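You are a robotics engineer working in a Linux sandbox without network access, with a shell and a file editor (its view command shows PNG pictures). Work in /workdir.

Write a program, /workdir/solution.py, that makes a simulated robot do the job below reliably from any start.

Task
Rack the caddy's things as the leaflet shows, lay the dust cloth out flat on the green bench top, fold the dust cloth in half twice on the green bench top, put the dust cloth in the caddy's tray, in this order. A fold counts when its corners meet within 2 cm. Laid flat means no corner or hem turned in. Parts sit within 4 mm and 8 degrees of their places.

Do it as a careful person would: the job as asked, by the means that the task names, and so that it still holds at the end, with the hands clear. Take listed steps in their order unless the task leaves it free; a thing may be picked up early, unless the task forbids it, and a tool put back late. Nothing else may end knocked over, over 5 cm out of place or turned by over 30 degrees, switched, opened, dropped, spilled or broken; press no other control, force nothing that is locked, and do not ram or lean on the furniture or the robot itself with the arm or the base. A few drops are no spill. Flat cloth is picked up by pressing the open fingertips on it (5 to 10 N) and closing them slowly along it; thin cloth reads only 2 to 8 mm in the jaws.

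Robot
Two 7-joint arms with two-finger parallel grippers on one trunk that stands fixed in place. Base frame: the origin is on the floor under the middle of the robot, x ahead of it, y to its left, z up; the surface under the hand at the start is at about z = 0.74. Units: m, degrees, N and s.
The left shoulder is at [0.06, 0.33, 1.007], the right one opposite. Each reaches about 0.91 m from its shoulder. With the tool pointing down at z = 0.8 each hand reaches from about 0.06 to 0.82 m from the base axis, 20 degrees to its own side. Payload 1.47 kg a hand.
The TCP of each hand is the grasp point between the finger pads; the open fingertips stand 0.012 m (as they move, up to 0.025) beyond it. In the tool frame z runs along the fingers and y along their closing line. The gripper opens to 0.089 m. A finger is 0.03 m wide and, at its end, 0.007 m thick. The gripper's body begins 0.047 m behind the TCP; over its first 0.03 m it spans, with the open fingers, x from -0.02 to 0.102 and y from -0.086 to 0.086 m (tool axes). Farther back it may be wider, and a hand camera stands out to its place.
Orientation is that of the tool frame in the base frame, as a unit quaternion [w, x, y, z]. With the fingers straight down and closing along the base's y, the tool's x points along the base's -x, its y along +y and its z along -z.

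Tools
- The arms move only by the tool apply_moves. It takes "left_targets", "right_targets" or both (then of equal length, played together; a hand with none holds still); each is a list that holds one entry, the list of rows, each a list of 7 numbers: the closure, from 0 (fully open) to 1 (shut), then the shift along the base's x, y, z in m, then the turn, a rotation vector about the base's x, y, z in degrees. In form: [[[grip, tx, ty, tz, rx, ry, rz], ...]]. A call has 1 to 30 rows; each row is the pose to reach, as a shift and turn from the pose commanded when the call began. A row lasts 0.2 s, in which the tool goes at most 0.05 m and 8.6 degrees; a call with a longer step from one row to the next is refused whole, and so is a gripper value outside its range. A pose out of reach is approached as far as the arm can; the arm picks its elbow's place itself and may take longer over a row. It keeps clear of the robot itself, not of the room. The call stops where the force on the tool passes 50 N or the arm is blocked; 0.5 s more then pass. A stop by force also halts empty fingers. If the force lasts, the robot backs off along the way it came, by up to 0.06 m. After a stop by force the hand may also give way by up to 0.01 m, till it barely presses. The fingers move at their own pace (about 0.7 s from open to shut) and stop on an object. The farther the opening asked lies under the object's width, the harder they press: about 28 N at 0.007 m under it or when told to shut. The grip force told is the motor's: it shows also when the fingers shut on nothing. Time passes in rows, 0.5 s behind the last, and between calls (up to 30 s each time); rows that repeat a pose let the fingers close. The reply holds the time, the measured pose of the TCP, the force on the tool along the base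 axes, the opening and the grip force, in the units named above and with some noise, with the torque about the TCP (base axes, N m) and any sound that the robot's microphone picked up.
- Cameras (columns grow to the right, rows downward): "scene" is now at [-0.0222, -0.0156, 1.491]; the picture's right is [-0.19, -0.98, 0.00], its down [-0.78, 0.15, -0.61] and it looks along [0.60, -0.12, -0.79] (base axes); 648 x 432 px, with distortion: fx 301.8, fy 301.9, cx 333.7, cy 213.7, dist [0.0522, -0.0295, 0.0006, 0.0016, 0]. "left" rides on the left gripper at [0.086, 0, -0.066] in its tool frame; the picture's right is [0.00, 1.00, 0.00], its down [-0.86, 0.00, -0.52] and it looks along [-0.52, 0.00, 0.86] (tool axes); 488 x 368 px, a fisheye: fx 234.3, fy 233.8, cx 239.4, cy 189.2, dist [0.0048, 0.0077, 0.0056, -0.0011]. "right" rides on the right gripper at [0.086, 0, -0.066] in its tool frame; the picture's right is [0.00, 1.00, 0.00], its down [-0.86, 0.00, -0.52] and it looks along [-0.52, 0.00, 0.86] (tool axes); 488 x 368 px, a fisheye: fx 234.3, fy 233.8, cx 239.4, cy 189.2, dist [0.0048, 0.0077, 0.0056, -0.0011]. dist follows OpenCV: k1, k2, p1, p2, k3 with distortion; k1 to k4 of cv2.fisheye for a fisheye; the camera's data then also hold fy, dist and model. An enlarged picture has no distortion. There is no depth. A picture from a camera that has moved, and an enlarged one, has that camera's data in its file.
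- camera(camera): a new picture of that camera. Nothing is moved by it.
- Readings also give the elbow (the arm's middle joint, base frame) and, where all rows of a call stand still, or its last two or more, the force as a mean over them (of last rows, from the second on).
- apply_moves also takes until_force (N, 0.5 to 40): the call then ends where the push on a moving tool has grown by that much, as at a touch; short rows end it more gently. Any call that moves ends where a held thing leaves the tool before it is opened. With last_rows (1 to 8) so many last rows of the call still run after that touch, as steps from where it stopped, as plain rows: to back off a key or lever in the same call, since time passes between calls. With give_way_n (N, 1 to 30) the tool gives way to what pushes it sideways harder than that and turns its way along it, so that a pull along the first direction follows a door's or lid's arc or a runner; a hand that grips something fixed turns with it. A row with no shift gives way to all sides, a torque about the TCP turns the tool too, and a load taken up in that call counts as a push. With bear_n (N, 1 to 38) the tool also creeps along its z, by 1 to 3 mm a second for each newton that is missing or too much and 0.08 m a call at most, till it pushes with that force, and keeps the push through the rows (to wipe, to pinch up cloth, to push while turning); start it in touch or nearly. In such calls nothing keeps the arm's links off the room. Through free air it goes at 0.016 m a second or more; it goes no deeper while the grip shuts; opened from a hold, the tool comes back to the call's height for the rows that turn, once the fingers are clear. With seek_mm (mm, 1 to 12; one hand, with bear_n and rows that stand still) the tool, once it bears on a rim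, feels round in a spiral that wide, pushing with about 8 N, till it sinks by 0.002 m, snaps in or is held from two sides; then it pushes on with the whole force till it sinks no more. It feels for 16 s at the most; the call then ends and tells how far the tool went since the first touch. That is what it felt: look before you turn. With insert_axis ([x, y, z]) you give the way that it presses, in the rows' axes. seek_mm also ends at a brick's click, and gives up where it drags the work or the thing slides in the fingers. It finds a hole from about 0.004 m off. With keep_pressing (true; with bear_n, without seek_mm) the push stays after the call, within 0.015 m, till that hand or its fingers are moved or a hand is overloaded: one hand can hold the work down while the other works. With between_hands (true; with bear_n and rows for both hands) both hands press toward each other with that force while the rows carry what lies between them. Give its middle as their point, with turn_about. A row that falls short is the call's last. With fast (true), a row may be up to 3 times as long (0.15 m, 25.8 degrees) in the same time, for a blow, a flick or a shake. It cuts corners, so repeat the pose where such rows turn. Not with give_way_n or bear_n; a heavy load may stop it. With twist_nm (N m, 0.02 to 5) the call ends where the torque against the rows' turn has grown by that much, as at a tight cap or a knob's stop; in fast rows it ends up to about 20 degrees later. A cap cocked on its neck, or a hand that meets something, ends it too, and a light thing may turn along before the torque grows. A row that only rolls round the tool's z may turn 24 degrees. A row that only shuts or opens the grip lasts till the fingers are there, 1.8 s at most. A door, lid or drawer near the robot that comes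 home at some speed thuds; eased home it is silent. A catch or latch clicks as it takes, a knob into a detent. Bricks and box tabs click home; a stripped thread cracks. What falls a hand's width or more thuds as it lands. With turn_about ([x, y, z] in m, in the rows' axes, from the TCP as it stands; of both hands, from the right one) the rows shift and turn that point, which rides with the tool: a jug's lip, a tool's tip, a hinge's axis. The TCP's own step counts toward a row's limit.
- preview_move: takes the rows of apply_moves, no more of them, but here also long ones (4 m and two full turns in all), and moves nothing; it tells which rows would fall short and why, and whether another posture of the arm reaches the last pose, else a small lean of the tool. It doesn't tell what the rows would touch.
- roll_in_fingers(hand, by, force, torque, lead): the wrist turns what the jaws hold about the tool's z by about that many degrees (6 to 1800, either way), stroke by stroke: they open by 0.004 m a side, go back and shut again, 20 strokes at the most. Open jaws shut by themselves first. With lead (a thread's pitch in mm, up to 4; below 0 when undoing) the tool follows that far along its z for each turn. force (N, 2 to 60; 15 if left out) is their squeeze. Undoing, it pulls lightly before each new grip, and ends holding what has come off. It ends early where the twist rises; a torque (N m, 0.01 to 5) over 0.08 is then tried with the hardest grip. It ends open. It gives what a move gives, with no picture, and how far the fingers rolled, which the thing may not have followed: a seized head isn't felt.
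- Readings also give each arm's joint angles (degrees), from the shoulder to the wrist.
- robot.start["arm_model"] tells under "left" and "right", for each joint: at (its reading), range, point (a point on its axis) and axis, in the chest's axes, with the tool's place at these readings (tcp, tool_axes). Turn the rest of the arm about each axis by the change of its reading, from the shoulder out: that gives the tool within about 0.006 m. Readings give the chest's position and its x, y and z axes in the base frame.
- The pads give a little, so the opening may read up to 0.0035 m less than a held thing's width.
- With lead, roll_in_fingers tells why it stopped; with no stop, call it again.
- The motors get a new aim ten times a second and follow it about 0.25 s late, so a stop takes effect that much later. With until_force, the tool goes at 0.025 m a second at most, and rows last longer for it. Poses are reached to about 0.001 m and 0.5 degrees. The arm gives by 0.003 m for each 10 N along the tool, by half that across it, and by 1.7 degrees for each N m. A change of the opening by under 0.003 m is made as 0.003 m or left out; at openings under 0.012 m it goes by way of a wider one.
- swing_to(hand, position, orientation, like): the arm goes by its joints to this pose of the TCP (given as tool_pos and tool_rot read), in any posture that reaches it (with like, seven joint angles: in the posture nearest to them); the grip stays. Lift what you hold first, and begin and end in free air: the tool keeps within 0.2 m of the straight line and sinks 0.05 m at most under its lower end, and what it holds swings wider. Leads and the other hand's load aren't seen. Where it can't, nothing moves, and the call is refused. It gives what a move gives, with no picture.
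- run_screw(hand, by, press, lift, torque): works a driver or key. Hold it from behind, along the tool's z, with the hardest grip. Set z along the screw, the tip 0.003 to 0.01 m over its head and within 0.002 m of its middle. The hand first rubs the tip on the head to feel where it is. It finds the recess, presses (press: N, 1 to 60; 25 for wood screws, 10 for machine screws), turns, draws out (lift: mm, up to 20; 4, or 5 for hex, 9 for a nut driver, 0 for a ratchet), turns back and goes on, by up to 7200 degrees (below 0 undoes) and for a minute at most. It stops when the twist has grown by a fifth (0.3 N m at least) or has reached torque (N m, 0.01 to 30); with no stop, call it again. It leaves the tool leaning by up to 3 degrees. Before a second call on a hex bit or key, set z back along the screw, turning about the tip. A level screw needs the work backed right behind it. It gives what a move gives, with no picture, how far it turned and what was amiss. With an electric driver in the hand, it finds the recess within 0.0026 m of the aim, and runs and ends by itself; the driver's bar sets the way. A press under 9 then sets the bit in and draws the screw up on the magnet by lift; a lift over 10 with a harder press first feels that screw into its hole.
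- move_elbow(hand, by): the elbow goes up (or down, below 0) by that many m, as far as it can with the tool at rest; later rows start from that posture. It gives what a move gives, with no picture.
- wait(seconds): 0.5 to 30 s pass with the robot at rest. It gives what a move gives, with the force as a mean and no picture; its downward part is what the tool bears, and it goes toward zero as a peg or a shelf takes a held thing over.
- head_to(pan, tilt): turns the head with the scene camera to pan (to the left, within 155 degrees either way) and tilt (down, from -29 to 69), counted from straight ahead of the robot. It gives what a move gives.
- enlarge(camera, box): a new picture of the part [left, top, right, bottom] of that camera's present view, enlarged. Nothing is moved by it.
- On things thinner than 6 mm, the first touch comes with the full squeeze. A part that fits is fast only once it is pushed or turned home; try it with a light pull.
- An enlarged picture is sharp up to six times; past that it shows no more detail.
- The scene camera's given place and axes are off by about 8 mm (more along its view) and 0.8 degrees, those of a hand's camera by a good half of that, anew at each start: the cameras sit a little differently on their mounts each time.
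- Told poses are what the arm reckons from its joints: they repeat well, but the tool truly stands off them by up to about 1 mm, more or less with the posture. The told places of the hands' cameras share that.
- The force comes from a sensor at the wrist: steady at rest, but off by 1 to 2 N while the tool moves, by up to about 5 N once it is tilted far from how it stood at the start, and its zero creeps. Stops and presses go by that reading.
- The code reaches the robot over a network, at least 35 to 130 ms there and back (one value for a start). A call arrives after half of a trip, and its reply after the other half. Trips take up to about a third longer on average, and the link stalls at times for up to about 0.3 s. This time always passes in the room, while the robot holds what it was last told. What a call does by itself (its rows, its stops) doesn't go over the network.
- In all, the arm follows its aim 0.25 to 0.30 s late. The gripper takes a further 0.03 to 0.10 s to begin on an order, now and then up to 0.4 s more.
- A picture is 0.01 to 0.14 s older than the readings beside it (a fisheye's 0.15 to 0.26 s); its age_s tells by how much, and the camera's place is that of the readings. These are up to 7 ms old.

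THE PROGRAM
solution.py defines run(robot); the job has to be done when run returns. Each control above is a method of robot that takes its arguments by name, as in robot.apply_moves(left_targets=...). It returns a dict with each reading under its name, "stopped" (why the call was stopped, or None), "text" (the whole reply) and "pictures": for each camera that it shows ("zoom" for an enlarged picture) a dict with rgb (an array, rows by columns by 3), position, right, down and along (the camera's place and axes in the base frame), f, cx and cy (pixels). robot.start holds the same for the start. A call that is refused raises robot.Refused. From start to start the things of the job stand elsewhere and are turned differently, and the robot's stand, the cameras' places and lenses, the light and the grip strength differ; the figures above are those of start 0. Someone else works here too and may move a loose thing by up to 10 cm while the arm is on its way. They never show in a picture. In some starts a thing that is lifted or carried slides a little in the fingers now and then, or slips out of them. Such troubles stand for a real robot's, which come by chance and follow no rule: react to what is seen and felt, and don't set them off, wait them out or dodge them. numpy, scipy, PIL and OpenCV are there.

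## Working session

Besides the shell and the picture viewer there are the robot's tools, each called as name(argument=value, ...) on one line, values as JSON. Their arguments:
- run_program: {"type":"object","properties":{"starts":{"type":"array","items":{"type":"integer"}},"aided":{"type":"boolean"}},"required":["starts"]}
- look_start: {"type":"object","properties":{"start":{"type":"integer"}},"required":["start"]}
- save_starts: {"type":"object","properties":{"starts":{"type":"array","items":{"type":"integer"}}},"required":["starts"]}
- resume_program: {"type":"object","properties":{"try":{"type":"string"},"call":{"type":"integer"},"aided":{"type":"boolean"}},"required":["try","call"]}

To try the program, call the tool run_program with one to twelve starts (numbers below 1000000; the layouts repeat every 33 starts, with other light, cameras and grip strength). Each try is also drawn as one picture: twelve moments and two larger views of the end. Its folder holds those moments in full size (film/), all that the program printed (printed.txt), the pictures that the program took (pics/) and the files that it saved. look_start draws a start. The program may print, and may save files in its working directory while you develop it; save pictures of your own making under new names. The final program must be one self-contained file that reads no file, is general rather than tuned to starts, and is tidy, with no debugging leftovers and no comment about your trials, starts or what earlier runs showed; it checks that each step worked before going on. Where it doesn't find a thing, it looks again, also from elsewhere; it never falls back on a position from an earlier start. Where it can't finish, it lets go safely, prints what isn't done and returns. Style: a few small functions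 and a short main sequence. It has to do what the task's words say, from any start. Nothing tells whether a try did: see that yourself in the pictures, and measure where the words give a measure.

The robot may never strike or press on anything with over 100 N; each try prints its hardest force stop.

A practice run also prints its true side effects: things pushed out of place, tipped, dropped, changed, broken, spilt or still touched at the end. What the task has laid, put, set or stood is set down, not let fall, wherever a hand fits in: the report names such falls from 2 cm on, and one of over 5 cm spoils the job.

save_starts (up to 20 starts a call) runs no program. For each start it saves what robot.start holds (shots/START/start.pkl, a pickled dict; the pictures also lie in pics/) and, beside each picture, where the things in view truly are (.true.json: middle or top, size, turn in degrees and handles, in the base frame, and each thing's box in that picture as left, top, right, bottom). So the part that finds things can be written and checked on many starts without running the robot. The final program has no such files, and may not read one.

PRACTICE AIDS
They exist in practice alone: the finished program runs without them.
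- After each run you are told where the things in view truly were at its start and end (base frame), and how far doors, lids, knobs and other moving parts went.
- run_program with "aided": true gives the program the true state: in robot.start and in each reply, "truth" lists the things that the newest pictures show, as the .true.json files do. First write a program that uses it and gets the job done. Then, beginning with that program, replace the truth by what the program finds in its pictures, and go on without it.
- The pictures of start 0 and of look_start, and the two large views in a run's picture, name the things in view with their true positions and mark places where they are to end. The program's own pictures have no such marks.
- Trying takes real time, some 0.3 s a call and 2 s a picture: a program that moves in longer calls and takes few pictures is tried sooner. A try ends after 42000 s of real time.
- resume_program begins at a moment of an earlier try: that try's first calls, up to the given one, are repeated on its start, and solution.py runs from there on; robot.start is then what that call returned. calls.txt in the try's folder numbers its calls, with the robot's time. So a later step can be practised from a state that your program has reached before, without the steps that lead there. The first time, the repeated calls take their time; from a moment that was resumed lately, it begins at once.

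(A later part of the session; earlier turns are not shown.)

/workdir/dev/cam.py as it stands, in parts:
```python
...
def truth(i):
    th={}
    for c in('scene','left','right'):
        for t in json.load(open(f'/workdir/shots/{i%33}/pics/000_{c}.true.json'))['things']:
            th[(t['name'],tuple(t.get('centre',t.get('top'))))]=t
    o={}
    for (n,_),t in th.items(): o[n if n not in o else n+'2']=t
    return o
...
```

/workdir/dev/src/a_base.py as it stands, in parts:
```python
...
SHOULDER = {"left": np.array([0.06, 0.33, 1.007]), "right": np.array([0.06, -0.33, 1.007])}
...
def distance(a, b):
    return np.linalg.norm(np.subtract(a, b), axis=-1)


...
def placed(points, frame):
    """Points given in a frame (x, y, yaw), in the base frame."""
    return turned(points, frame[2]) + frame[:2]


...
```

```bash
cd /workdir/dev; cat src/b_vision.py src/c_caddy.py src/d_rack.py
```

```text
# ------------------------------------------------------------------- vision

BENCH_COLOUR = np.array([105, 120, 85], np.float32)  # all pictures are balanced to this


class View:
    """A picture and its camera. mount is the camera's shift and turn from its told place."""

    def __init__(self, picture, mount):
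        self.picture, self.mount = picture, mount
        self.rgb = picture["rgb"].astype(np.float32) + 1
        self.axes = np.array([picture["right"], picture["down"], picture["along"]])
        self.position = np.array(picture["position"])

    def pixels(self, points, mount=None):
        mount = self.mount if mount is None else mount
        local = ((points - self.position) @ self.axes.T - mount[:3]) @ Rotation.from_rotvec(mount[3:]).as_matrix()
        flat = local[..., :2] / np.maximum(local[..., 2:], 1e-3)
        radius = np.linalg.norm(flat, axis=-1, keepdims=True) + 1e-9
        model, k = self.picture.get("model"), self.picture.get("dist")
        if model == "fisheye":
            angle = np.arctan(radius)
            flat = flat * angle / radius * np.polyval([*k[::-1], 1], angle ** 2)
        elif model == "radial":
            square, skew = np.minimum(radius ** 2, 2.5), np.array([k[3], k[2]])
            flat = flat * (np.polyval([k[4], k[1], k[0], 1], square) + 2 * (flat @ skew)[..., None]) + square * skew
        focus = [self.picture["f"], self.picture.get("fy", self.picture["f"])]
        return flat * focus + [self.picture["cx"], self.picture["cy"]]

    def plan(self, points, z):
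        """The colours at these points of a level plane; black outside the picture."""
        pixels = self.pixels(np.dstack([points, np.full(points.shape[:2], z)]))
        return cv2.remap(self.rgb, pixels.astype(np.float32), None, cv2.INTER_LINEAR)


def grid(centre, half, cell):
    """Points of a level rectangle: x along the columns, y along the rows."""
    x, y = (np.arange(-h, h, cell) for h in np.broadcast_to(half, 2))
    return np.dstack(np.meshgrid(x, y)) + centre


def chroma(rgb):
    rgb = np.log(np.maximum(rgb, 1.0))
    return rgb[..., ::2] - rgb[..., 1:2]


def likeness(rgb, colour, spread):
    return np.exp(-0.5 * (distance(chroma(rgb), chroma(np.array(colour, float))) / spread) ** 2)


def bench_colour(view):
    """The commonest of the greener colours on the plane of the bench."""
    rgb = view.plan(grid((0.7, 0), (0.3, 0.55), 0.008), BENCH_Z).reshape(-1, 3)
    rgb = rgb[rgb.min(axis=1) > 20]
    greenness = -chroma(rgb).max(axis=1)
    return np.median(rgb[greenness > np.percentile(greenness, 98) - 0.09], axis=0)


def side_edges(corners, z, count):
    """Edge samples (x, y, z, inward x, inward y) along a face that lies left of these corners."""
    samples = []
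    for a, b in zip(corners, corners[1:]):
        inward = unit(heading(np.subtract(b, a)) + 90)
        samples += [(*point, z, *inward) for point in np.linspace(a, b, count + 2)[1:-1]]
    return np.array(samples)


def box_edges(centre, half, z, count, hole=False):
    corners = centre + np.multiply(half, [(-1, -1), (1, -1), (1, 1), (-1, 1), (-1, -1)])
    return side_edges(corners[::-1] if hole else corners, z, count)


def round_edges(centre, radius, z, count, hole=False):
    outward = unit(np.arange(count) * 360 / count).T
    return np.c_[centre + radius * outward, np.full(count, z), outward if hole else -outward]


def edges_at(edges, frame):
    return np.c_[placed(edges[:, :2], frame), edges[:, 2], turned(edges[:, 3:], frame[2])]


def match_edges(shade, points, edges, yaws):
    """For each point of a plan: how well a bright face with these edges fits there, and at what yaw."""
    cell = points[0, 1, 0] - points[0, 0, 0]
    slope = np.dstack(np.gradient(cv2.GaussianBlur(shade.astype(np.float32), (0, 0), 1.0))[::-1])
    slope /= np.linalg.norm(slope, axis=2, keepdims=True) + 4
    half = int(distance(edges[:, :2], 0).max() / cell) + 2
    scores = []
    for yaw in yaws:
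        samples = edges_at(edges, (0, 0, yaw))
        kernel = np.zeros((2 * half + 1, 2 * half + 1, 2), np.float32)
        np.add.at(kernel, tuple(np.round(samples[:, 1::-1].T / cell).astype(int) + half), samples[:, 3:])
        scores.append(sum(cv2.filter2D(slope[..., i], -1, kernel[..., i], borderType=cv2.BORDER_CONSTANT)
                          for i in range(2)) / len(edges))
    return np.max(scores, axis=0), np.array(yaws)[np.argmax(scores, axis=0)]


def trace_edges(view, shade, edges, mount, span):
    """Seeks the edges within span pixels: which are found, where, their normals, how many are in view."""
    points, inward = edges[:, :3], np.c_[edges[:, 3:], np.zeros(len(edges))]
    pixels = view.pixels(points, mount)
    along = view.pixels(points + 1e-3 * np.cross(inward, [0, 0, 1]), mount) - pixels
    along /= np.linalg.norm(along, axis=1, keepdims=True) + 1e-9
    across = along[:, ::-1] * [1, -1]
    offsets = np.arange(-span, span + 0.1, 0.5)
    lines = [pixels[:, None] + offsets[:, None] * across[:, None] + s * along[:, None] for s in (-1.5, 0, 1.5)]
    values = map_coordinates(shade, np.array(lines).T[::-1], order=1, cval=-1e4).mean(axis=2).T
    slope = np.gradient(values, 0.5, axis=1)
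    peak = slope.argmax(axis=1).clip(1, len(offsets) - 2)
    before, top, after = (slope[np.arange(len(peak)), peak + d] for d in (-1, 0, 1))
    side_hidden = ((view.position - points) * inward).sum(axis=1) > -0.015
    in_view = side_hidden & (values.min(axis=1) > -300)
    found = in_view & (top > 4) & (top >= before) & (top >= after)
    offset = offsets[peak] + 0.25 * (before - after) / np.minimum(before - 2 * top + after, -1e-6)
    return found, (pixels + offset[:, None] * across)[found], across[found], in_view.sum()


def fit_edges(views, shading, edges, frame, spans, mount_play=1e-6):
    """Fits a frame (x, y, yaw) and the camera's mount to the edges; adds the share of them that fit."""
    shades = [cv2.GaussianBlur(shading(view.rgb).astype(np.float32), (0, 0), 0.7) for view in views]
    guess = state = np.r_[frame, views[0].mount]
    play = np.r_[0.02, 0.02, 10, np.repeat([mount_play, 2 * mount_play], 3)]
    for span in spans:
        traces = [trace_edges(view, shade, edges_at(edges, state), state[3:], span) for view, shade in zip(views, shades)]

        def misses(trial):
            points = edges_at(edges, trial)[:, :3]
            return np.concatenate([((view.pixels(points[found], trial[3:]) - pixels) * normals).sum(axis=1)
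                                   for view, (found, pixels, normals, _) in zip(views, traces)])

        slopes = np.array([(misses(state + change) - misses(state)) / 0.01 for change in 0.01 * np.diag(play)]).T
        for tolerance in (span / 2, span / 4, span / 8, span / 8):
            miss = misses(state)
            weighted = slopes.T / (1 + (miss / tolerance) ** 2)
            state = state - play * np.linalg.solve(weighted @ slopes + np.eye(9), weighted @ miss + (state - guess) / play)
    return state[:3], state[3:], np.sum(abs(misses(state)) < 0.8) / max(sum(t[3] for t in traces), len(edges) / 3)


# ---------------------------------------------------------------- the caddy
# Its frame has the origin in the middle of its tray and y toward its rack.

TRAY_Z, RACK_Z, WALL_Z, PIN_Z = 0.746, 0.766, 0.776, 0.811
CADDY_MIDDLE = np.array([0, 0.057])
CADDY_EDGES = np.vstack([
    side_edges([(-0.118, 0.115), (-0.118, -0.118), (0.118, -0.118), (0.118, 0.115)], WALL_Z, 20),
    side_edges([(0.118, 0.125), (0.118, 0.232), (-0.118, 0.232), (-0.118, 0.125)], RACK_Z, 16),
    box_edges((0, 0), (0.112, 0.112), WALL_Z, 20, hole=True),
    box_edges((0.03, 0.2033), (0.0285, 0.0135), RACK_Z, 6, hole=True),
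    *(round_edges((x, 0.1468), 0.022, RACK_Z, 24, hole=True) for x in (-0.072, 0, 0.072))])


def woodiness(rgb):
    return rgb @ np.array([1, -0.5, -0.3], np.float32)


def search_caddy(view, centre, half):
    """The caddy's rough frame within half of centre, and how well it matches."""
    points = grid(centre, np.add(half, 0.25), 0.004)
    score, yaw = match_edges(woodiness(view.plan(points, 0.772)), points, CADDY_EDGES, np.arange(-180, 180, 3))
    best = np.unravel_index(score.argmax(), score.shape)
    return np.r_[points[best], yaw[best]], score[best]


def locate_caddy(rig, guess):
    """The caddy's frame as the right hand's camera sees it, and that view."""
    view = rig.view("right")
    frame, _, share = fit_edges([view], woodiness, CADDY_EDGES, guess, (6, 3, 2))
    if share < 0.25:
        rough, score = search_caddy(view, guess[:2], 0.15)
        frame, _, share = fit_edges([view], woodiness, CADDY_EDGES, rough, (8, 6, 3, 2))
    note('caddy', frame, share)
    if share < 0.1:
        raise Failed("the caddy is not to be seen")
    return frame, view


def calibrate(rig, caddy):
    """Finds how the right camera sits on its mount, from views turned about the fingers."""
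    spot, views = placed((0, 0.1), caddy), []
    for yaw in (-90, 0, 90):
        rig.move({"right": in_reach("right", Pose(*spot, 0.93, yaw))}, turn=8.4, rest=1)
        views.append(rig.view("right"))
    caddy, rig.mounts["right"], share = fit_edges(views, woodiness, CADDY_EDGES, caddy, (10, 6, 4, 3, 2), 0.004)
    note('mount', rig.mounts["right"] * 1000, share)
    return caddy


def caddy_route(start, goal, turn_first):
    """Frames that slide the caddy's middle to the goal and turn it there, or the other way round."""
    a, b = (np.r_[placed(CADDY_MIDDLE, frame), wrap(frame[2], start[2])] for frame in (start, goal))
    corner = np.r_[a[:2], b[2]] if turn_first else np.r_[b[:2], a[2]]
    route = [a]
    for end in (corner, b):
        count = max(distance(end[:2], route[-1][:2]) / 0.02, abs(end[2] - route[-1][2]) / 6)
        route += list(np.linspace(route[-1], end, int(count) + 2)[1:])
    return [np.r_[placed(-CADDY_MIDDLE, frame), frame[2]] for frame in route]


def wall_holds(route):
    """Poses of the right hand on a side wall, for as much of the route as one hold can go."""
    options = []
    for x, facing in ((0.115, -90), (-0.115, -90), (-0.115, 90)):
        poses = [Pose(*placed((x, 0), frame), 0.757, frame[2] + facing, width=0) for frame in route]
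        options.append(list(takewhile(lambda pose: reaches("right", pose.moved(up=0.06)), poses)))
    return max(options, key=len)


def slide_caddy(rig, caddy, goal, turn_first=False):
    """Slides the caddy to the goal by a side wall; gives the frames that it had before and after."""
    frames = []
    for _ in range(6):
        holds = wall_holds(caddy_route(caddy, goal, turn_first))
        if not holds:
            break
        rig.move({"right": in_reach("right", holds[0].but(z=0.93, width=OPEN))}, rest=1)
        seen, _ = locate_caddy(rig, caddy)
        caddy, expected = seen, caddy
        frames.append(caddy)
        if distance(caddy[:2], goal[:2]) < 0.012 and abs(wrap(caddy[2] - goal[2])) < 4:
            return frames[0], caddy
        route = caddy_route(caddy, goal, turn_first)
        holds = wall_holds(route)
        if distance(caddy[:2], expected[:2]) > 0.05 or not holds:
            continue
        first = holds[0].but(width=0.03)
        rig.move({"right": [in_reach("right", first.but(z=0.9)), first.but(z=0.81), first.but(z=0.79)]})
        if not rig.move({"right": first}, until_force=5):
            rig.grip("right", 0)
            note('wall', rig.gap("right"), len(holds), len(route))
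            if 0.002 < rig.gap("right") < 0.01:
                rig.move({"right": holds[1:]})
                caddy = route[len(holds) - 1]
                rig.log('slid')
        let_go(rig, "right", 0.03, 0.9)
    raise Failed("the caddy could not be slid to its place")


def let_go(rig, hand, width, height):
    rig.grip(hand, width)
    pose = rig.pose(hand)
    rig.move({hand: [pose.moved(up=0.03), in_reach(hand, pose.but(z=max(height, pose.z + 0.04)))]})


# ------------------------------------------------------------------ racking

class Thing(NamedTuple):
    name: str
    colour: tuple       # of its top
    edges: np.ndarray   # of its top
    width: float
    height: float
    place: tuple        # in the caddy's frame
    seat: float         # the height of its foot when racked
    entry: float        # the height at which its foot meets the rack

    def shading(self, rgb):
        return likeness(rgb, self.colour, 0.22) * rgb.sum(axis=-1) * (80 / sum(self.colour))


def disc(radius, hole=None):
    rim = round_edges((0, 0), radius, 0, 36)
    return rim if hole is None else np.vstack([rim, round_edges((0, 0), hole, 0, 18, hole=True)])


THINGS = [  # in the leaflet's order
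    Thing("yellow tape", (175, 149, 49), disc(0.024, 0.014), 0.048, 0.024, (-0.036, 0.2033), RACK_Z, PIN_Z),
    Thing("purple tape", (105, 77, 103), disc(0.024, 0.014), 0.048, 0.024, (-0.036, 0.2033), RACK_Z + 0.024, PIN_Z),
    Thing("sponge", (176, 148, 47), box_edges((0, 0), (0.027, 0.012), 0, 12), 0.024, 0.075, (0.03, 0.2033), TRAY_Z, RACK_Z),
    Thing("sleeve", (158, 151, 116), disc(0.0175, 0.0085), 0.035, 0.1, (0.09, 0.2033), RACK_Z, PIN_Z),
    Thing("sleeve", (158, 151, 116), disc(0.0175, 0.0085), 0.035, 0.1, (-0.09, 0.2033), RACK_Z, PIN_Z),
    Thing("blue pot", (91, 101, 129), disc(0.021), 0.042, 0.056, (-0.072, 0.1468), TRAY_Z, RACK_Z),
    Thing("green pot", (83, 119, 63), disc(0.021), 0.042, 0.056, (0, 0.1468), TRAY_Z, RACK_Z),
    Thing("red pot", (155, 70, 56), disc(0.021), 0.042, 0.056, (0.072, 0.1468), TRAY_Z, RACK_Z)]
GRIP_DEPTH = 0.018  # of the fingertips under a thing's top


def find_top(view, thing, z, centre, half, avoid=()):
    """The frame of the thing's top on the plane z within half of centre, or None."""
    points = grid(centre, half + 0.035, 0.0015)
    edges = thing.edges + [0, 0, z, 0, 0]
    yaws = np.arange(0, 180, 6) if thing.name == "sponge" else [0]
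    score, yaw = match_edges(thing.shading(view.plan(points, z)), points, edges, yaws)
    score[abs(points - centre).max(axis=2) > half] = 0
    for spot in avoid:
        score[distance(points, spot) < 0.04] = 0
    best = np.unravel_index(score.argmax(), score.shape)
    if score[best] < 0.3:
        return None
    frame, _, share = fit_edges([view], thing.shading, edges, np.r_[points[best], yaw[best]], (4, 3, 2))
    note('top', thing.name, frame, score[best], share)
    return frame if share > 0.2 else None


def take(rig, thing, caddy, done):
    """Picks the thing up; gives the hand's yaw against the thing's, or None."""
    top = TRAY_Z + thing.height
    rig.move({"right": Pose(*placed((0, 0.03), caddy), 0.95, caddy[2] - 90)}, rest=1)
    caddy, view = locate_caddy(rig, caddy)
    spot = find_top(view, thing, top, caddy[:2], 0.2, [placed(t.place, caddy) for t in THINGS])
    for _ in range(3):
        if spot is None:
            return None
        turn = {"yellow tape": -25, "purple tape": 25}.get(thing.name, 0)
        yaw = wrap(spot[2] + 0, caddy[2] - 90, 180) if thing.name == "sponge" else caddy[2] - 90 + turn
        rig.move({"right": Pose(*spot[:2], 0.91, yaw)}, rest=1)
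        spot, expected = find_top(rig.view("right"), thing, top, spot[:2], 0.02), spot
        if spot is not None and distance(spot[:2], expected[:2]) < 0.01:
            break
    else:
        return None
    rig.check(thing, spot)
    yaw = wrap(spot[2], yaw, 180) if thing.name == "sponge" else yaw
    hold = Pose(*spot[:2], top - GRIP_DEPTH, yaw, width=thing.width + 0.014)
    rig.move({"right": [hold.but(z=0.89), hold.but(z=top + 0.012)]})
    if not rig.move({"right": hold}, until_force=5):
        rig.move({"right": hold.but(width=thing.width - 0.005)})
        rig.log('gripped')
        if abs(rig.gap("right") - thing.width) < 0.0042:
            return hold.but(width=thing.width - 0.005)
    let_go(rig, "right", hold.width, 0.91)


NUDGES = [(0, 0), *(0.0015 * unit(a) for a in (90, 270, 0, 180)), *(0.003 * unit(a) for a in range(0, 360, 45))]


def put(rig, thing, hold, caddy):
    lift = thing.height - GRIP_DEPTH
    high = (0.89 if "pot" in thing.name else 0.865) + lift
    yaw = caddy[2] - 180 if thing.name == "sponge" else caddy[2] - 90
    rig.move({"right": [hold.moved(up=0.01), hold.but(z=high), Pose(*placed(thing.place, caddy), high, yaw, width=hold.width)]}, step=0.035, rest=1)
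    rig.log('carried')
    caddy, view = locate_caddy(rig, caddy)
    now = rig.pose("right")
    held = find_top(view, thing, now.z + GRIP_DEPTH, now.xy, 0.01)
    note('held', None if held is None else turned(held[:2] - now.xy, -now.yaw) * 1000)
    rig.check(thing, np.r_[now.xy, 0])
    seat = Pose(*placed(thing.place, caddy), thing.seat + lift, wrap(caddy[2], yaw, 90), width=hold.width)
    for nudge in NUDGES:
        above = seat.moved(nudge).but(z=thing.entry + lift + 0.007)
        rig.move({"right": [above.but(z=rig.pose("right").z), above]}, step=0.03)
        rig.move({"right": [above, seat.moved(nudge, -0.004)]}, until_force=4)
        rig.log(f'insert {nudge} {(rig.pose("right").z - seat.z) * 1000:.1f}')
        if rig.pose("right").z < above.z - 0.016:
            break
    else:
        raise Failed(f"the {thing.name} does not go into its place")
    if rig.pose("right").z > seat.z + 0.002:
        rig.move({"right": rig.pose("right").but(z=seat.z - 0.004)}, until_force=8)
        rig.log(f'pressed {(rig.pose("right").z - seat.z) * 1000:.1f}')
    let_go(rig, "right", thing.width + 0.012, 0.91)
    return caddy


def rack_things(rig, caddy):
    for k, thing in enumerate(THINGS):
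        for _ in range(3):
            hold = take(rig, thing, caddy, THINGS[:k])
            if hold:
                caddy = put(rig, thing, hold, caddy)
                break
        else:
            raise Failed(f"the {thing.name} could not be picked up")
    return caddy
```

```bash
cd /workdir/dev; cat build.sh debug.py m_rack.py load.py kcheck.py fake.py; cat /tmp/p.py
```

```text
#!/bin/bash
# usage: build.sh MAIN.py  (dev build)
cd /workdir; cat dev/src/[a-y]_*.py dev/debug.py "$@" > solution.py; python3 -c "import ast;ast.parse(open('solution.py').read())"

import os,sys
np.set_printoptions(suppress=True,precision=4,linewidth=200)
START=int('0'+''.join(c for c in os.getcwd().split('start')[-1].split('_')[0] if c.isdigit()))
def note(*a): print(*[round(float(x),4) if isinstance(x,(float,np.floating)) else x for x in a])
def _log(s,tag='',hands=('right',)):
    r=s.readings; print(f"{tag} t={r['t']}",*[f"{h[0]}:{np.round(s.pose(h)[:3],4).tolist()} {np.round(s.pose(h)[3:6]).tolist()} F{r[h+'_contact_force']} T{r[h+'_torque']} w{r[h+'_gripper_width']} g{r[h+'_grip_force']}" for h in hands],r.get('sound',''))
def _true(s,n): return [t for t in s.readings.get('truth',[]) if t['name']==n]
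def _check(s,thing,spot):
    c=[t for t in s.readings.get('truth',[]) if all(w in t['name'] for w in thing.name.split())]
    if c: t=min(c,key=lambda t:distance(t['centre'][:2],spot[:2])); print('  truth',thing.name,'off',((spot[:2]-t['centre'][:2])*1000).round(1),'top',t['foot_top_z'][1],'tip',round(s.pose('right').z,4),'tilt',t['tilt'],'yaw',t['yaw'])
Rig.log=_log; Rig.true=_true; Rig.check=_check
_call=Rig.call
def call(s,tool,**k):
    r=_call(s,tool,**k)
    if r.get('stopped') and 'as much as' not in r['stopped']: print('STOPPED',r['stopped'][:120])
    return r
Rig.call=call
def begin(robot):
    if '/runs/' in os.getcwd(): sys.stdout=open('log.txt','w',buffering=1)
    return Rig(robot)
def run(robot):
    rig=begin(robot)
    try:
        for h in SIDE: rig.park(h)
        rig.call('head_to',pan=0,tilt=50)
        caddy,score=search_caddy(rig.view('scene'),(0.62,-0.3),(0.25,0.5))
        x0=rig.true('green bench top')[0]['top'][0]-0.32; yc=min(np.mean(rig.true('dust cloth')[0]['own_corners'],0)[1]-0.345,0.0)
        goal=np.array([max(0.495,x0+0.095),yc-0.33,180]); note('goal',goal,'from',caddy,score)
        rig.swing('right',in_reach('right',wall_holds([caddy])[0].but(z=0.97,width=OPEN)))
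        home,caddy=slide_caddy(rig,caddy,goal); rig.log('MOVED'); note(rig.true("caddy's tray"))
        caddy=calibrate(rig,caddy)
        caddy=rack_things(rig,caddy); rig.log('RACKED')
        rig.move({"right": Pose(*placed((0, 0.12), caddy), 0.97, caddy[2] - 90)}, rest=1); caddy,view=locate_caddy(rig,caddy)
        for t in rig.readings['truth']:
            if any(w in t['name'] for w in('pot','tape','sleeve','sponge')): note('END',t['name'],(turned(t['centre'][:2]-caddy[:2],-caddy[2])*1000).round(1),t['foot_top_z'],t['tilt'])
        if START!=0: slide_caddy(rig,caddy,home,True); rig.log('BACK')
        rig.park('right')
    except Failed as e: print('FAILED',e); rig.log('fail'); rig.view('scene'); rig.view('right')
import sys,glob; sys.path.insert(0,'/workdir/dev')
import cam; from cam import truth,tile,save
exec(''.join(open(f).read() for f in sorted(glob.glob('/workdir/dev/src/[a-y]_*.py'))))
def V(path,gain=None,mount=np.zeros(6)):
    v=View(cam.load(path),mount); v.gain=BENCH_COLOUR/bench_colour(v) if gain is None else gain; v.rgb*=v.gain; return v
"""Kinematic check of solution.py with perception stubbed by the given patch file."""
import sys,os; sys.path.insert(0,'/workdir/dev')
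from fake import *
for i in map(int,sys.argv[2:]):
    os.makedirs(f'/tmp/f/start{i}',exist_ok=True);os.chdir(f'/tmp/f/start{i}');ns={};exec(open('/workdir/solution.py').read(),ns);f=Fake(i);ns['F']=f;exec(open(sys.argv[1]).read(),ns);ns['run'](f);print(i,'t',round(f.r['t']),'calls',f.calls,'bad',f.bad)
"""Kinematic stand-in for the robot: checks calls for form, step limits and reach; no physics."""
import sys,os,pickle,json,numpy as np
sys.path.insert(0,'/workdir/dev')
from scipy.spatial.transform import Rotation as Rot
import kin,cam
class Fake:
    class Refused(Exception):pass
    def __init__(s,i):
        s.start=pickle.load(open(f'/workdir/shots/{i%33}/start.pkl','rb'));s.r={k:v for k,v in s.start.items()};s.start['truth']=s.r['truth']=list(cam.truth(i).values());s.A=kin.arms(i%33);s.calls=0;s.bad=0
    def pose(s,h):
        w,x,y,z=s.r[h+'_tool_rot'];return np.array(s.r[h+'_tool_pos']),Rot.from_quat([x,y,z,w])
    def set(s,h,p,R,q0=None):
        q,e=s.A[h].ik(p,R.as_matrix(),s.r[h+'_joint angles'] if q0 is None else q0)
        if e>0.002: s.bad+=1;print('UNREACHABLE call',s.calls,h,p.round(3),round(e,3),q.round()) if s.bad<2 else 0
        x,y,z,w=R.as_quat();s.r[h+'_tool_pos']=p.tolist();s.r[h+'_tool_rot']=[w,x,y,z];s.r[h+'_joint angles']=q.tolist()
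    def clear(s):
        P=[]
        for h in s.A:
            t,R,pts,_=s.A[h].fk(np.array(s.r[h+'_joint angles']));c=[pts[3],pts[5],pts[6],t-0.06*R[:,2]]
            P.append(np.concatenate([np.linspace(a,b,8) for a,b in zip(c,c[1:])]))
        d=np.linalg.norm(P[0][:,None]-P[1],axis=2).min()
        if d<0.13: print('ARMS CLOSE call',s.calls,round(d,3))
    def apply_moves(s,**k):
        s.calls+=1
        for h in s.A:
            if h+'_targets' in k:
                rows=np.array(k[h+'_targets'][0]);assert 1<=len(rows)<=30 and np.isfinite(rows).all();p,R=s.pose(h);a=np.zeros(7)
                for r in rows:
                    assert np.linalg.norm(r[1:4]-a[1:4])<=0.05 and np.degrees((Rot.from_rotvec(r[4:],degrees=True)*Rot.from_rotvec(a[4:],degrees=True).inv()).magnitude())<=8.6,(a,r);a=r
                    s.set(h,p+r[1:4],Rot.from_rotvec(r[4:],degrees=True)*R)
        s.clear();s.r['t']+=0.2*len(rows)+0.6;return dict(s.r)
    def swing_to(s,hand,position,orientation,like=None):
        s.calls+=1;w,x,y,z=orientation;s.set(hand,np.array(position),Rot.from_quat([x,y,z,w]),like);s.clear();s.r['t']+=3;return dict(s.r)
    def enlarge(s,**k): s.calls+=1;return dict(s.r,pictures={'zoom':s.start['pictures']['scene']})
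    def __getattr__(s,n): return lambda **k: dict(s.r)
if __name__=='__main__':
    for i in map(int,sys.argv[1:]):
        os.makedirs(f'/tmp/f/start{i}',exist_ok=True);os.chdir(f'/tmp/f/start{i}');ns={};exec(open('/workdir/solution.py').read(),ns);f=Fake(i)
        if 'look' in ns:
            old=ns['look']
            def look(g,c,tag,r=0):
                old(g,c,tag);c=np.array(c);g.c=c
                return np.array([[c[0]+a,c[1]+b,0.74] for a,b in((.165,.17),(-.165,.17),(-.165,-.17),(.165,-.17))])
            ns['outline']=lambda g,z:g.c[:2]+np.array([[np.cos(t),np.sin(t)] for t in np.linspace(0,6.28,200)]).clip(-.6,.6)*.15
            ns['look']=look;ns['Rig'].cloth=lambda *a:np.zeros((4,3));ns['spreadof']=lambda C:5;f.r['right_gripper_width']=0.004
        ns['held']=lambda *a:True;ns['touch']=lambda *a:None;next(t for t in f.r['truth'] if t['name']=='dust cloth')['lies_open']=1;ns['Rig'].log=lambda *a:None;ns['run'](f);print(i,'t',round(f.r['t']),'calls',f.calls)
note=lambda *a:None; Rig.log=lambda *a:None; Rig.check=lambda *a:None; Rig.view=lambda *a:None
T=[t for t in F.r['truth'] if t['name']=="caddy's tray"][0]
search_caddy=lambda *a:(np.r_[T['top'][:2],T['yaw']],1)
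CUR=[None]
def locate_caddy(rig,g): CUR[0]=g; return g,None
fit_edges=lambda v,s,e,c,*a:(c,np.zeros(6),1)
U={'yellow tape':(-.04,0),'purple tape':(.04,0),'sponge':(0,-.073),'sleeve':(0,.073),'blue pot':(.073,-.073),'green pot':(-.073,-.073),'red pot':(-.073,.073)}
W=[0.005]
def find_top(view,thing,*a): W[0]=thing.width; return np.r_[placed(U[thing.name],CUR[0]),CUR[0][2]+90]
Rig.gap=lambda s,h: 0.005 if s.widths[h]==0 else W[0]
```

View /workdir/start0/pics/000_scene.png

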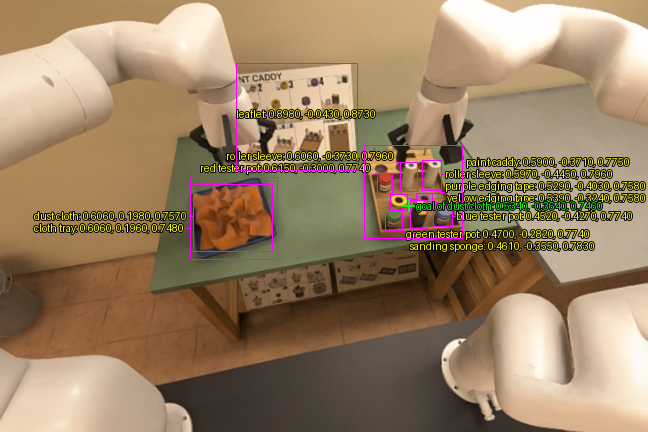

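```bash
cd /workdir; cd dev; python3 -c "
from load import *
for i in range(33):
    T=truth(i); c=T[\"caddy's tray\"]; b=T['green bench top']; cl=np.mean(T['dust cloth']['own_corners'],0)
    tr=[v for k,v in T.items() if 'tray' in k and 'caddy' not in k]; lf=[v for k,v in T.items() if 'leaf' in k]
    fr=np.r_[c['top'][:2],c['yaw']]; cs=placed([(-.118,-.118),(.118,-.118),(.118,.232),(-.118,.232)],fr)
    far=max(distance(placed([(-.073,-.073),(.073,-.073),(.09,.203),(-.09,.203)],fr),SHOULDER['right'][:2]))
    yc=min(cl[1]-.345,0)
    print(i,'x0 %.3f by %.3f'%(b['top'][0]-.32,b['top'][1]),'caddy',fr.round(3),'x %.2f..%.2f y %.2f..%.2f'%(cs[:,0].min(),cs[:,0].max(),cs[:,1].min(),cs[:,1].max()),'far %.2f'%far,'cloth',cl[:2].round(2),'need %.2f'%(cs[:,1].max()-(yc-.215)))
"

```

```text
0 x0 0.401 by -0.120 caddy [  0.534  -0.364 -97.   ] x 0.40..0.78 y -0.51..-0.23 far 0.69 cloth [0.6 0.2] need 0.13
1 x0 0.401 by 0.030 caddy [  0.599  -0.378 149.   ] x 0.38..0.76 y -0.64..-0.22 far 0.64 cloth [0.59 0.34] need 0.00
2 x0 0.401 by -0.120 caddy [ 0.69  -0.421 84.   ] x 0.45..0.82 y -0.55..-0.28 far 0.72 cloth [0.57 0.13] need 0.15
3 x0 0.401 by 0.080 caddy [ 0.674 -0.375 66.   ] x 0.41..0.83 y -0.53..-0.17 far 0.71 cloth [0.58 0.36] need 0.04
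4 x0 0.401 by -0.020 caddy [  0.644  -0.204 165.   ] x 0.47..0.79 y -0.46..-0.06 far 0.70 cloth [0.6  0.28] need 0.22
5 x0 0.351 by 0.030 caddy [ 0.69 -0.44 68.  ] x 0.43..0.84 y -0.59..-0.24 far 0.73 cloth [0.6  0.39] need -0.03
6 x0 0.351 by -0.020 caddy [   0.542   -0.419 -126.   ] x 0.38..0.80 y -0.65..-0.25 far 0.71 cloth [0.55 0.37] need -0.04
7 x0 0.351 by -0.020 caddy [   0.508   -0.349 -170.   ] x 0.37..0.66 y -0.60..-0.21 far 0.61 cloth [0.6  0.29] need 0.06
8 x0 0.451 by -0.020 caddy [  0.606  -0.2   170.   ] x 0.45..0.74 y -0.45..-0.06 far 0.66 cloth [0.65 0.35] need 0.15
9 x0 0.401 by -0.070 caddy [  0.564  -0.478 -14.   ] x 0.42..0.73 y -0.62..-0.22 far 0.64 cloth [0.71 0.27] need 0.06
10 x0 0.401 by -0.020 caddy [  0.526  -0.444 -91.   ] x 0.41..0.76 y -0.57..-0.32 far 0.70 cloth [0.59 0.28] need -0.05
11 x0 0.351 by -0.020 caddy [   0.515   -0.16  -128.   ] x 0.35..0.77 y -0.40..0.01 far 0.68 cloth [0.62 0.22] need 0.35
12 x0 0.401 by -0.120 caddy [  0.589  -0.665 -27.   ] x 0.43..0.80 y -0.82..-0.40 far 0.73 cloth [0.6  0.17] need -0.01
13 x0 0.501 by -0.020 caddy [   0.669   -0.36  -161.   ] x 0.52..0.86 y -0.62..-0.21 far 0.78 cloth [0.72 0.26] need 0.09
14 x0 0.251 by 0.030 caddy [ 0.556 -0.53   4.   ] x 0.42..0.68 y -0.66..-0.29 far 0.63 cloth [0.44 0.29] need -0.02
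15 x0 0.451 by -0.120 caddy [ 0.68  -0.467 91.   ] x 0.45..0.80 y -0.59..-0.35 far 0.72 cloth [0.62 0.2 ] need 0.01
16 x0 0.401 by -0.120 caddy [   0.615   -0.461 -171.   ] x 0.48..0.77 y -0.71..-0.33 far 0.75 cloth [0.6  0.22] need 0.01
17 x0 0.501 by -0.020 caddy [ 0.636 -0.428 -5.   ] x 0.51..0.77 y -0.56..-0.19 far 0.69 cloth [0.73 0.35] need 0.03
18 x0 0.501 by 0.030 caddy [ 6.21e-01 -7.20e-02 -1.78e+02] x 0.50..0.75 y -0.31..0.05 far 0.71 cloth [0.69 0.28] need 0.33
19 x0 0.451 by -0.020 caddy [  0.554  -0.426 152.   ] x 0.34..0.71 y -0.69..-0.27 far 0.60 cloth [0.61 0.32] need -0.03
20 x0 0.351 by 0.030 caddy [ 0.711 -0.388 88.   ] x 0.48..0.83 y -0.51..-0.26 far 0.73 cloth [0.53 0.38] need -0.05
21 x0 0.451 by -0.020 caddy [  0.657  -0.54  -58.   ] x 0.49..0.92 y -0.70..-0.32 far 0.84 cloth [0.61 0.32] need -0.08
22 x0 0.451 by -0.020 caddy [  0.557  -0.543 -36.   ] x 0.39..0.79 y -0.71..-0.29 far 0.70 cloth [0.64 0.24] need 0.03
23 x0 0.451 by -0.120 caddy [  0.678  -0.437 -20.   ] x 0.53..0.87 y -0.59..-0.18 far 0.77 cloth [0.64 0.16] need 0.22
24 x0 0.451 by -0.120 caddy [  0.595  -0.64  -31.   ] x 0.43..0.82 y -0.80..-0.38 far 0.74 cloth [0.73 0.26] need -0.08
25 x0 0.501 by 0.030 caddy [  0.669  -0.282 171.   ] x 0.52..0.80 y -0.53..-0.15 far 0.70 cloth [0.71 0.42] need 0.07
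26 x0 0.401 by 0.030 caddy [  0.574  -0.173 -86.   ] x 0.45..0.81 y -0.30..-0.04 far 0.76 cloth [0.64 0.31] need 0.21
27 x0 0.351 by -0.020 caddy [  0.579  -0.331 150.   ] x 0.36..0.74 y -0.59..-0.17 far 0.62 cloth [0.65 0.32] need 0.07
28 x0 0.401 by 0.080 caddy [ 0.622 -0.493 11.   ] x 0.46..0.76 y -0.63..-0.24 far 0.68 cloth [0.62 0.42] need -0.03
29 x0 0.501 by 0.030 caddy [  0.668  -0.415 -54.   ] x 0.50..0.93 y -0.58..-0.18 far 0.83 cloth [0.66 0.35] need 0.03
30 x0 0.351 by 0.030 caddy [ 0.716 -0.487 41.   ] x 0.47..0.88 y -0.65..-0.23 far 0.78 cloth [0.57 0.28] need 0.04
31 x0 0.451 by 0.030 caddy [ 6.32e-01 -7.00e-02 -1.49e+02] x 0.47..0.85 y -0.33..0.09 far 0.77 cloth [0.64 0.33] need 0.33
32 x0 0.351 by -0.120 caddy [   0.56    -0.415 -164.   ] x 0.41..0.74 y -0.67..-0.27 far 0.69 cloth [0.52 0.19] need 0.10
```

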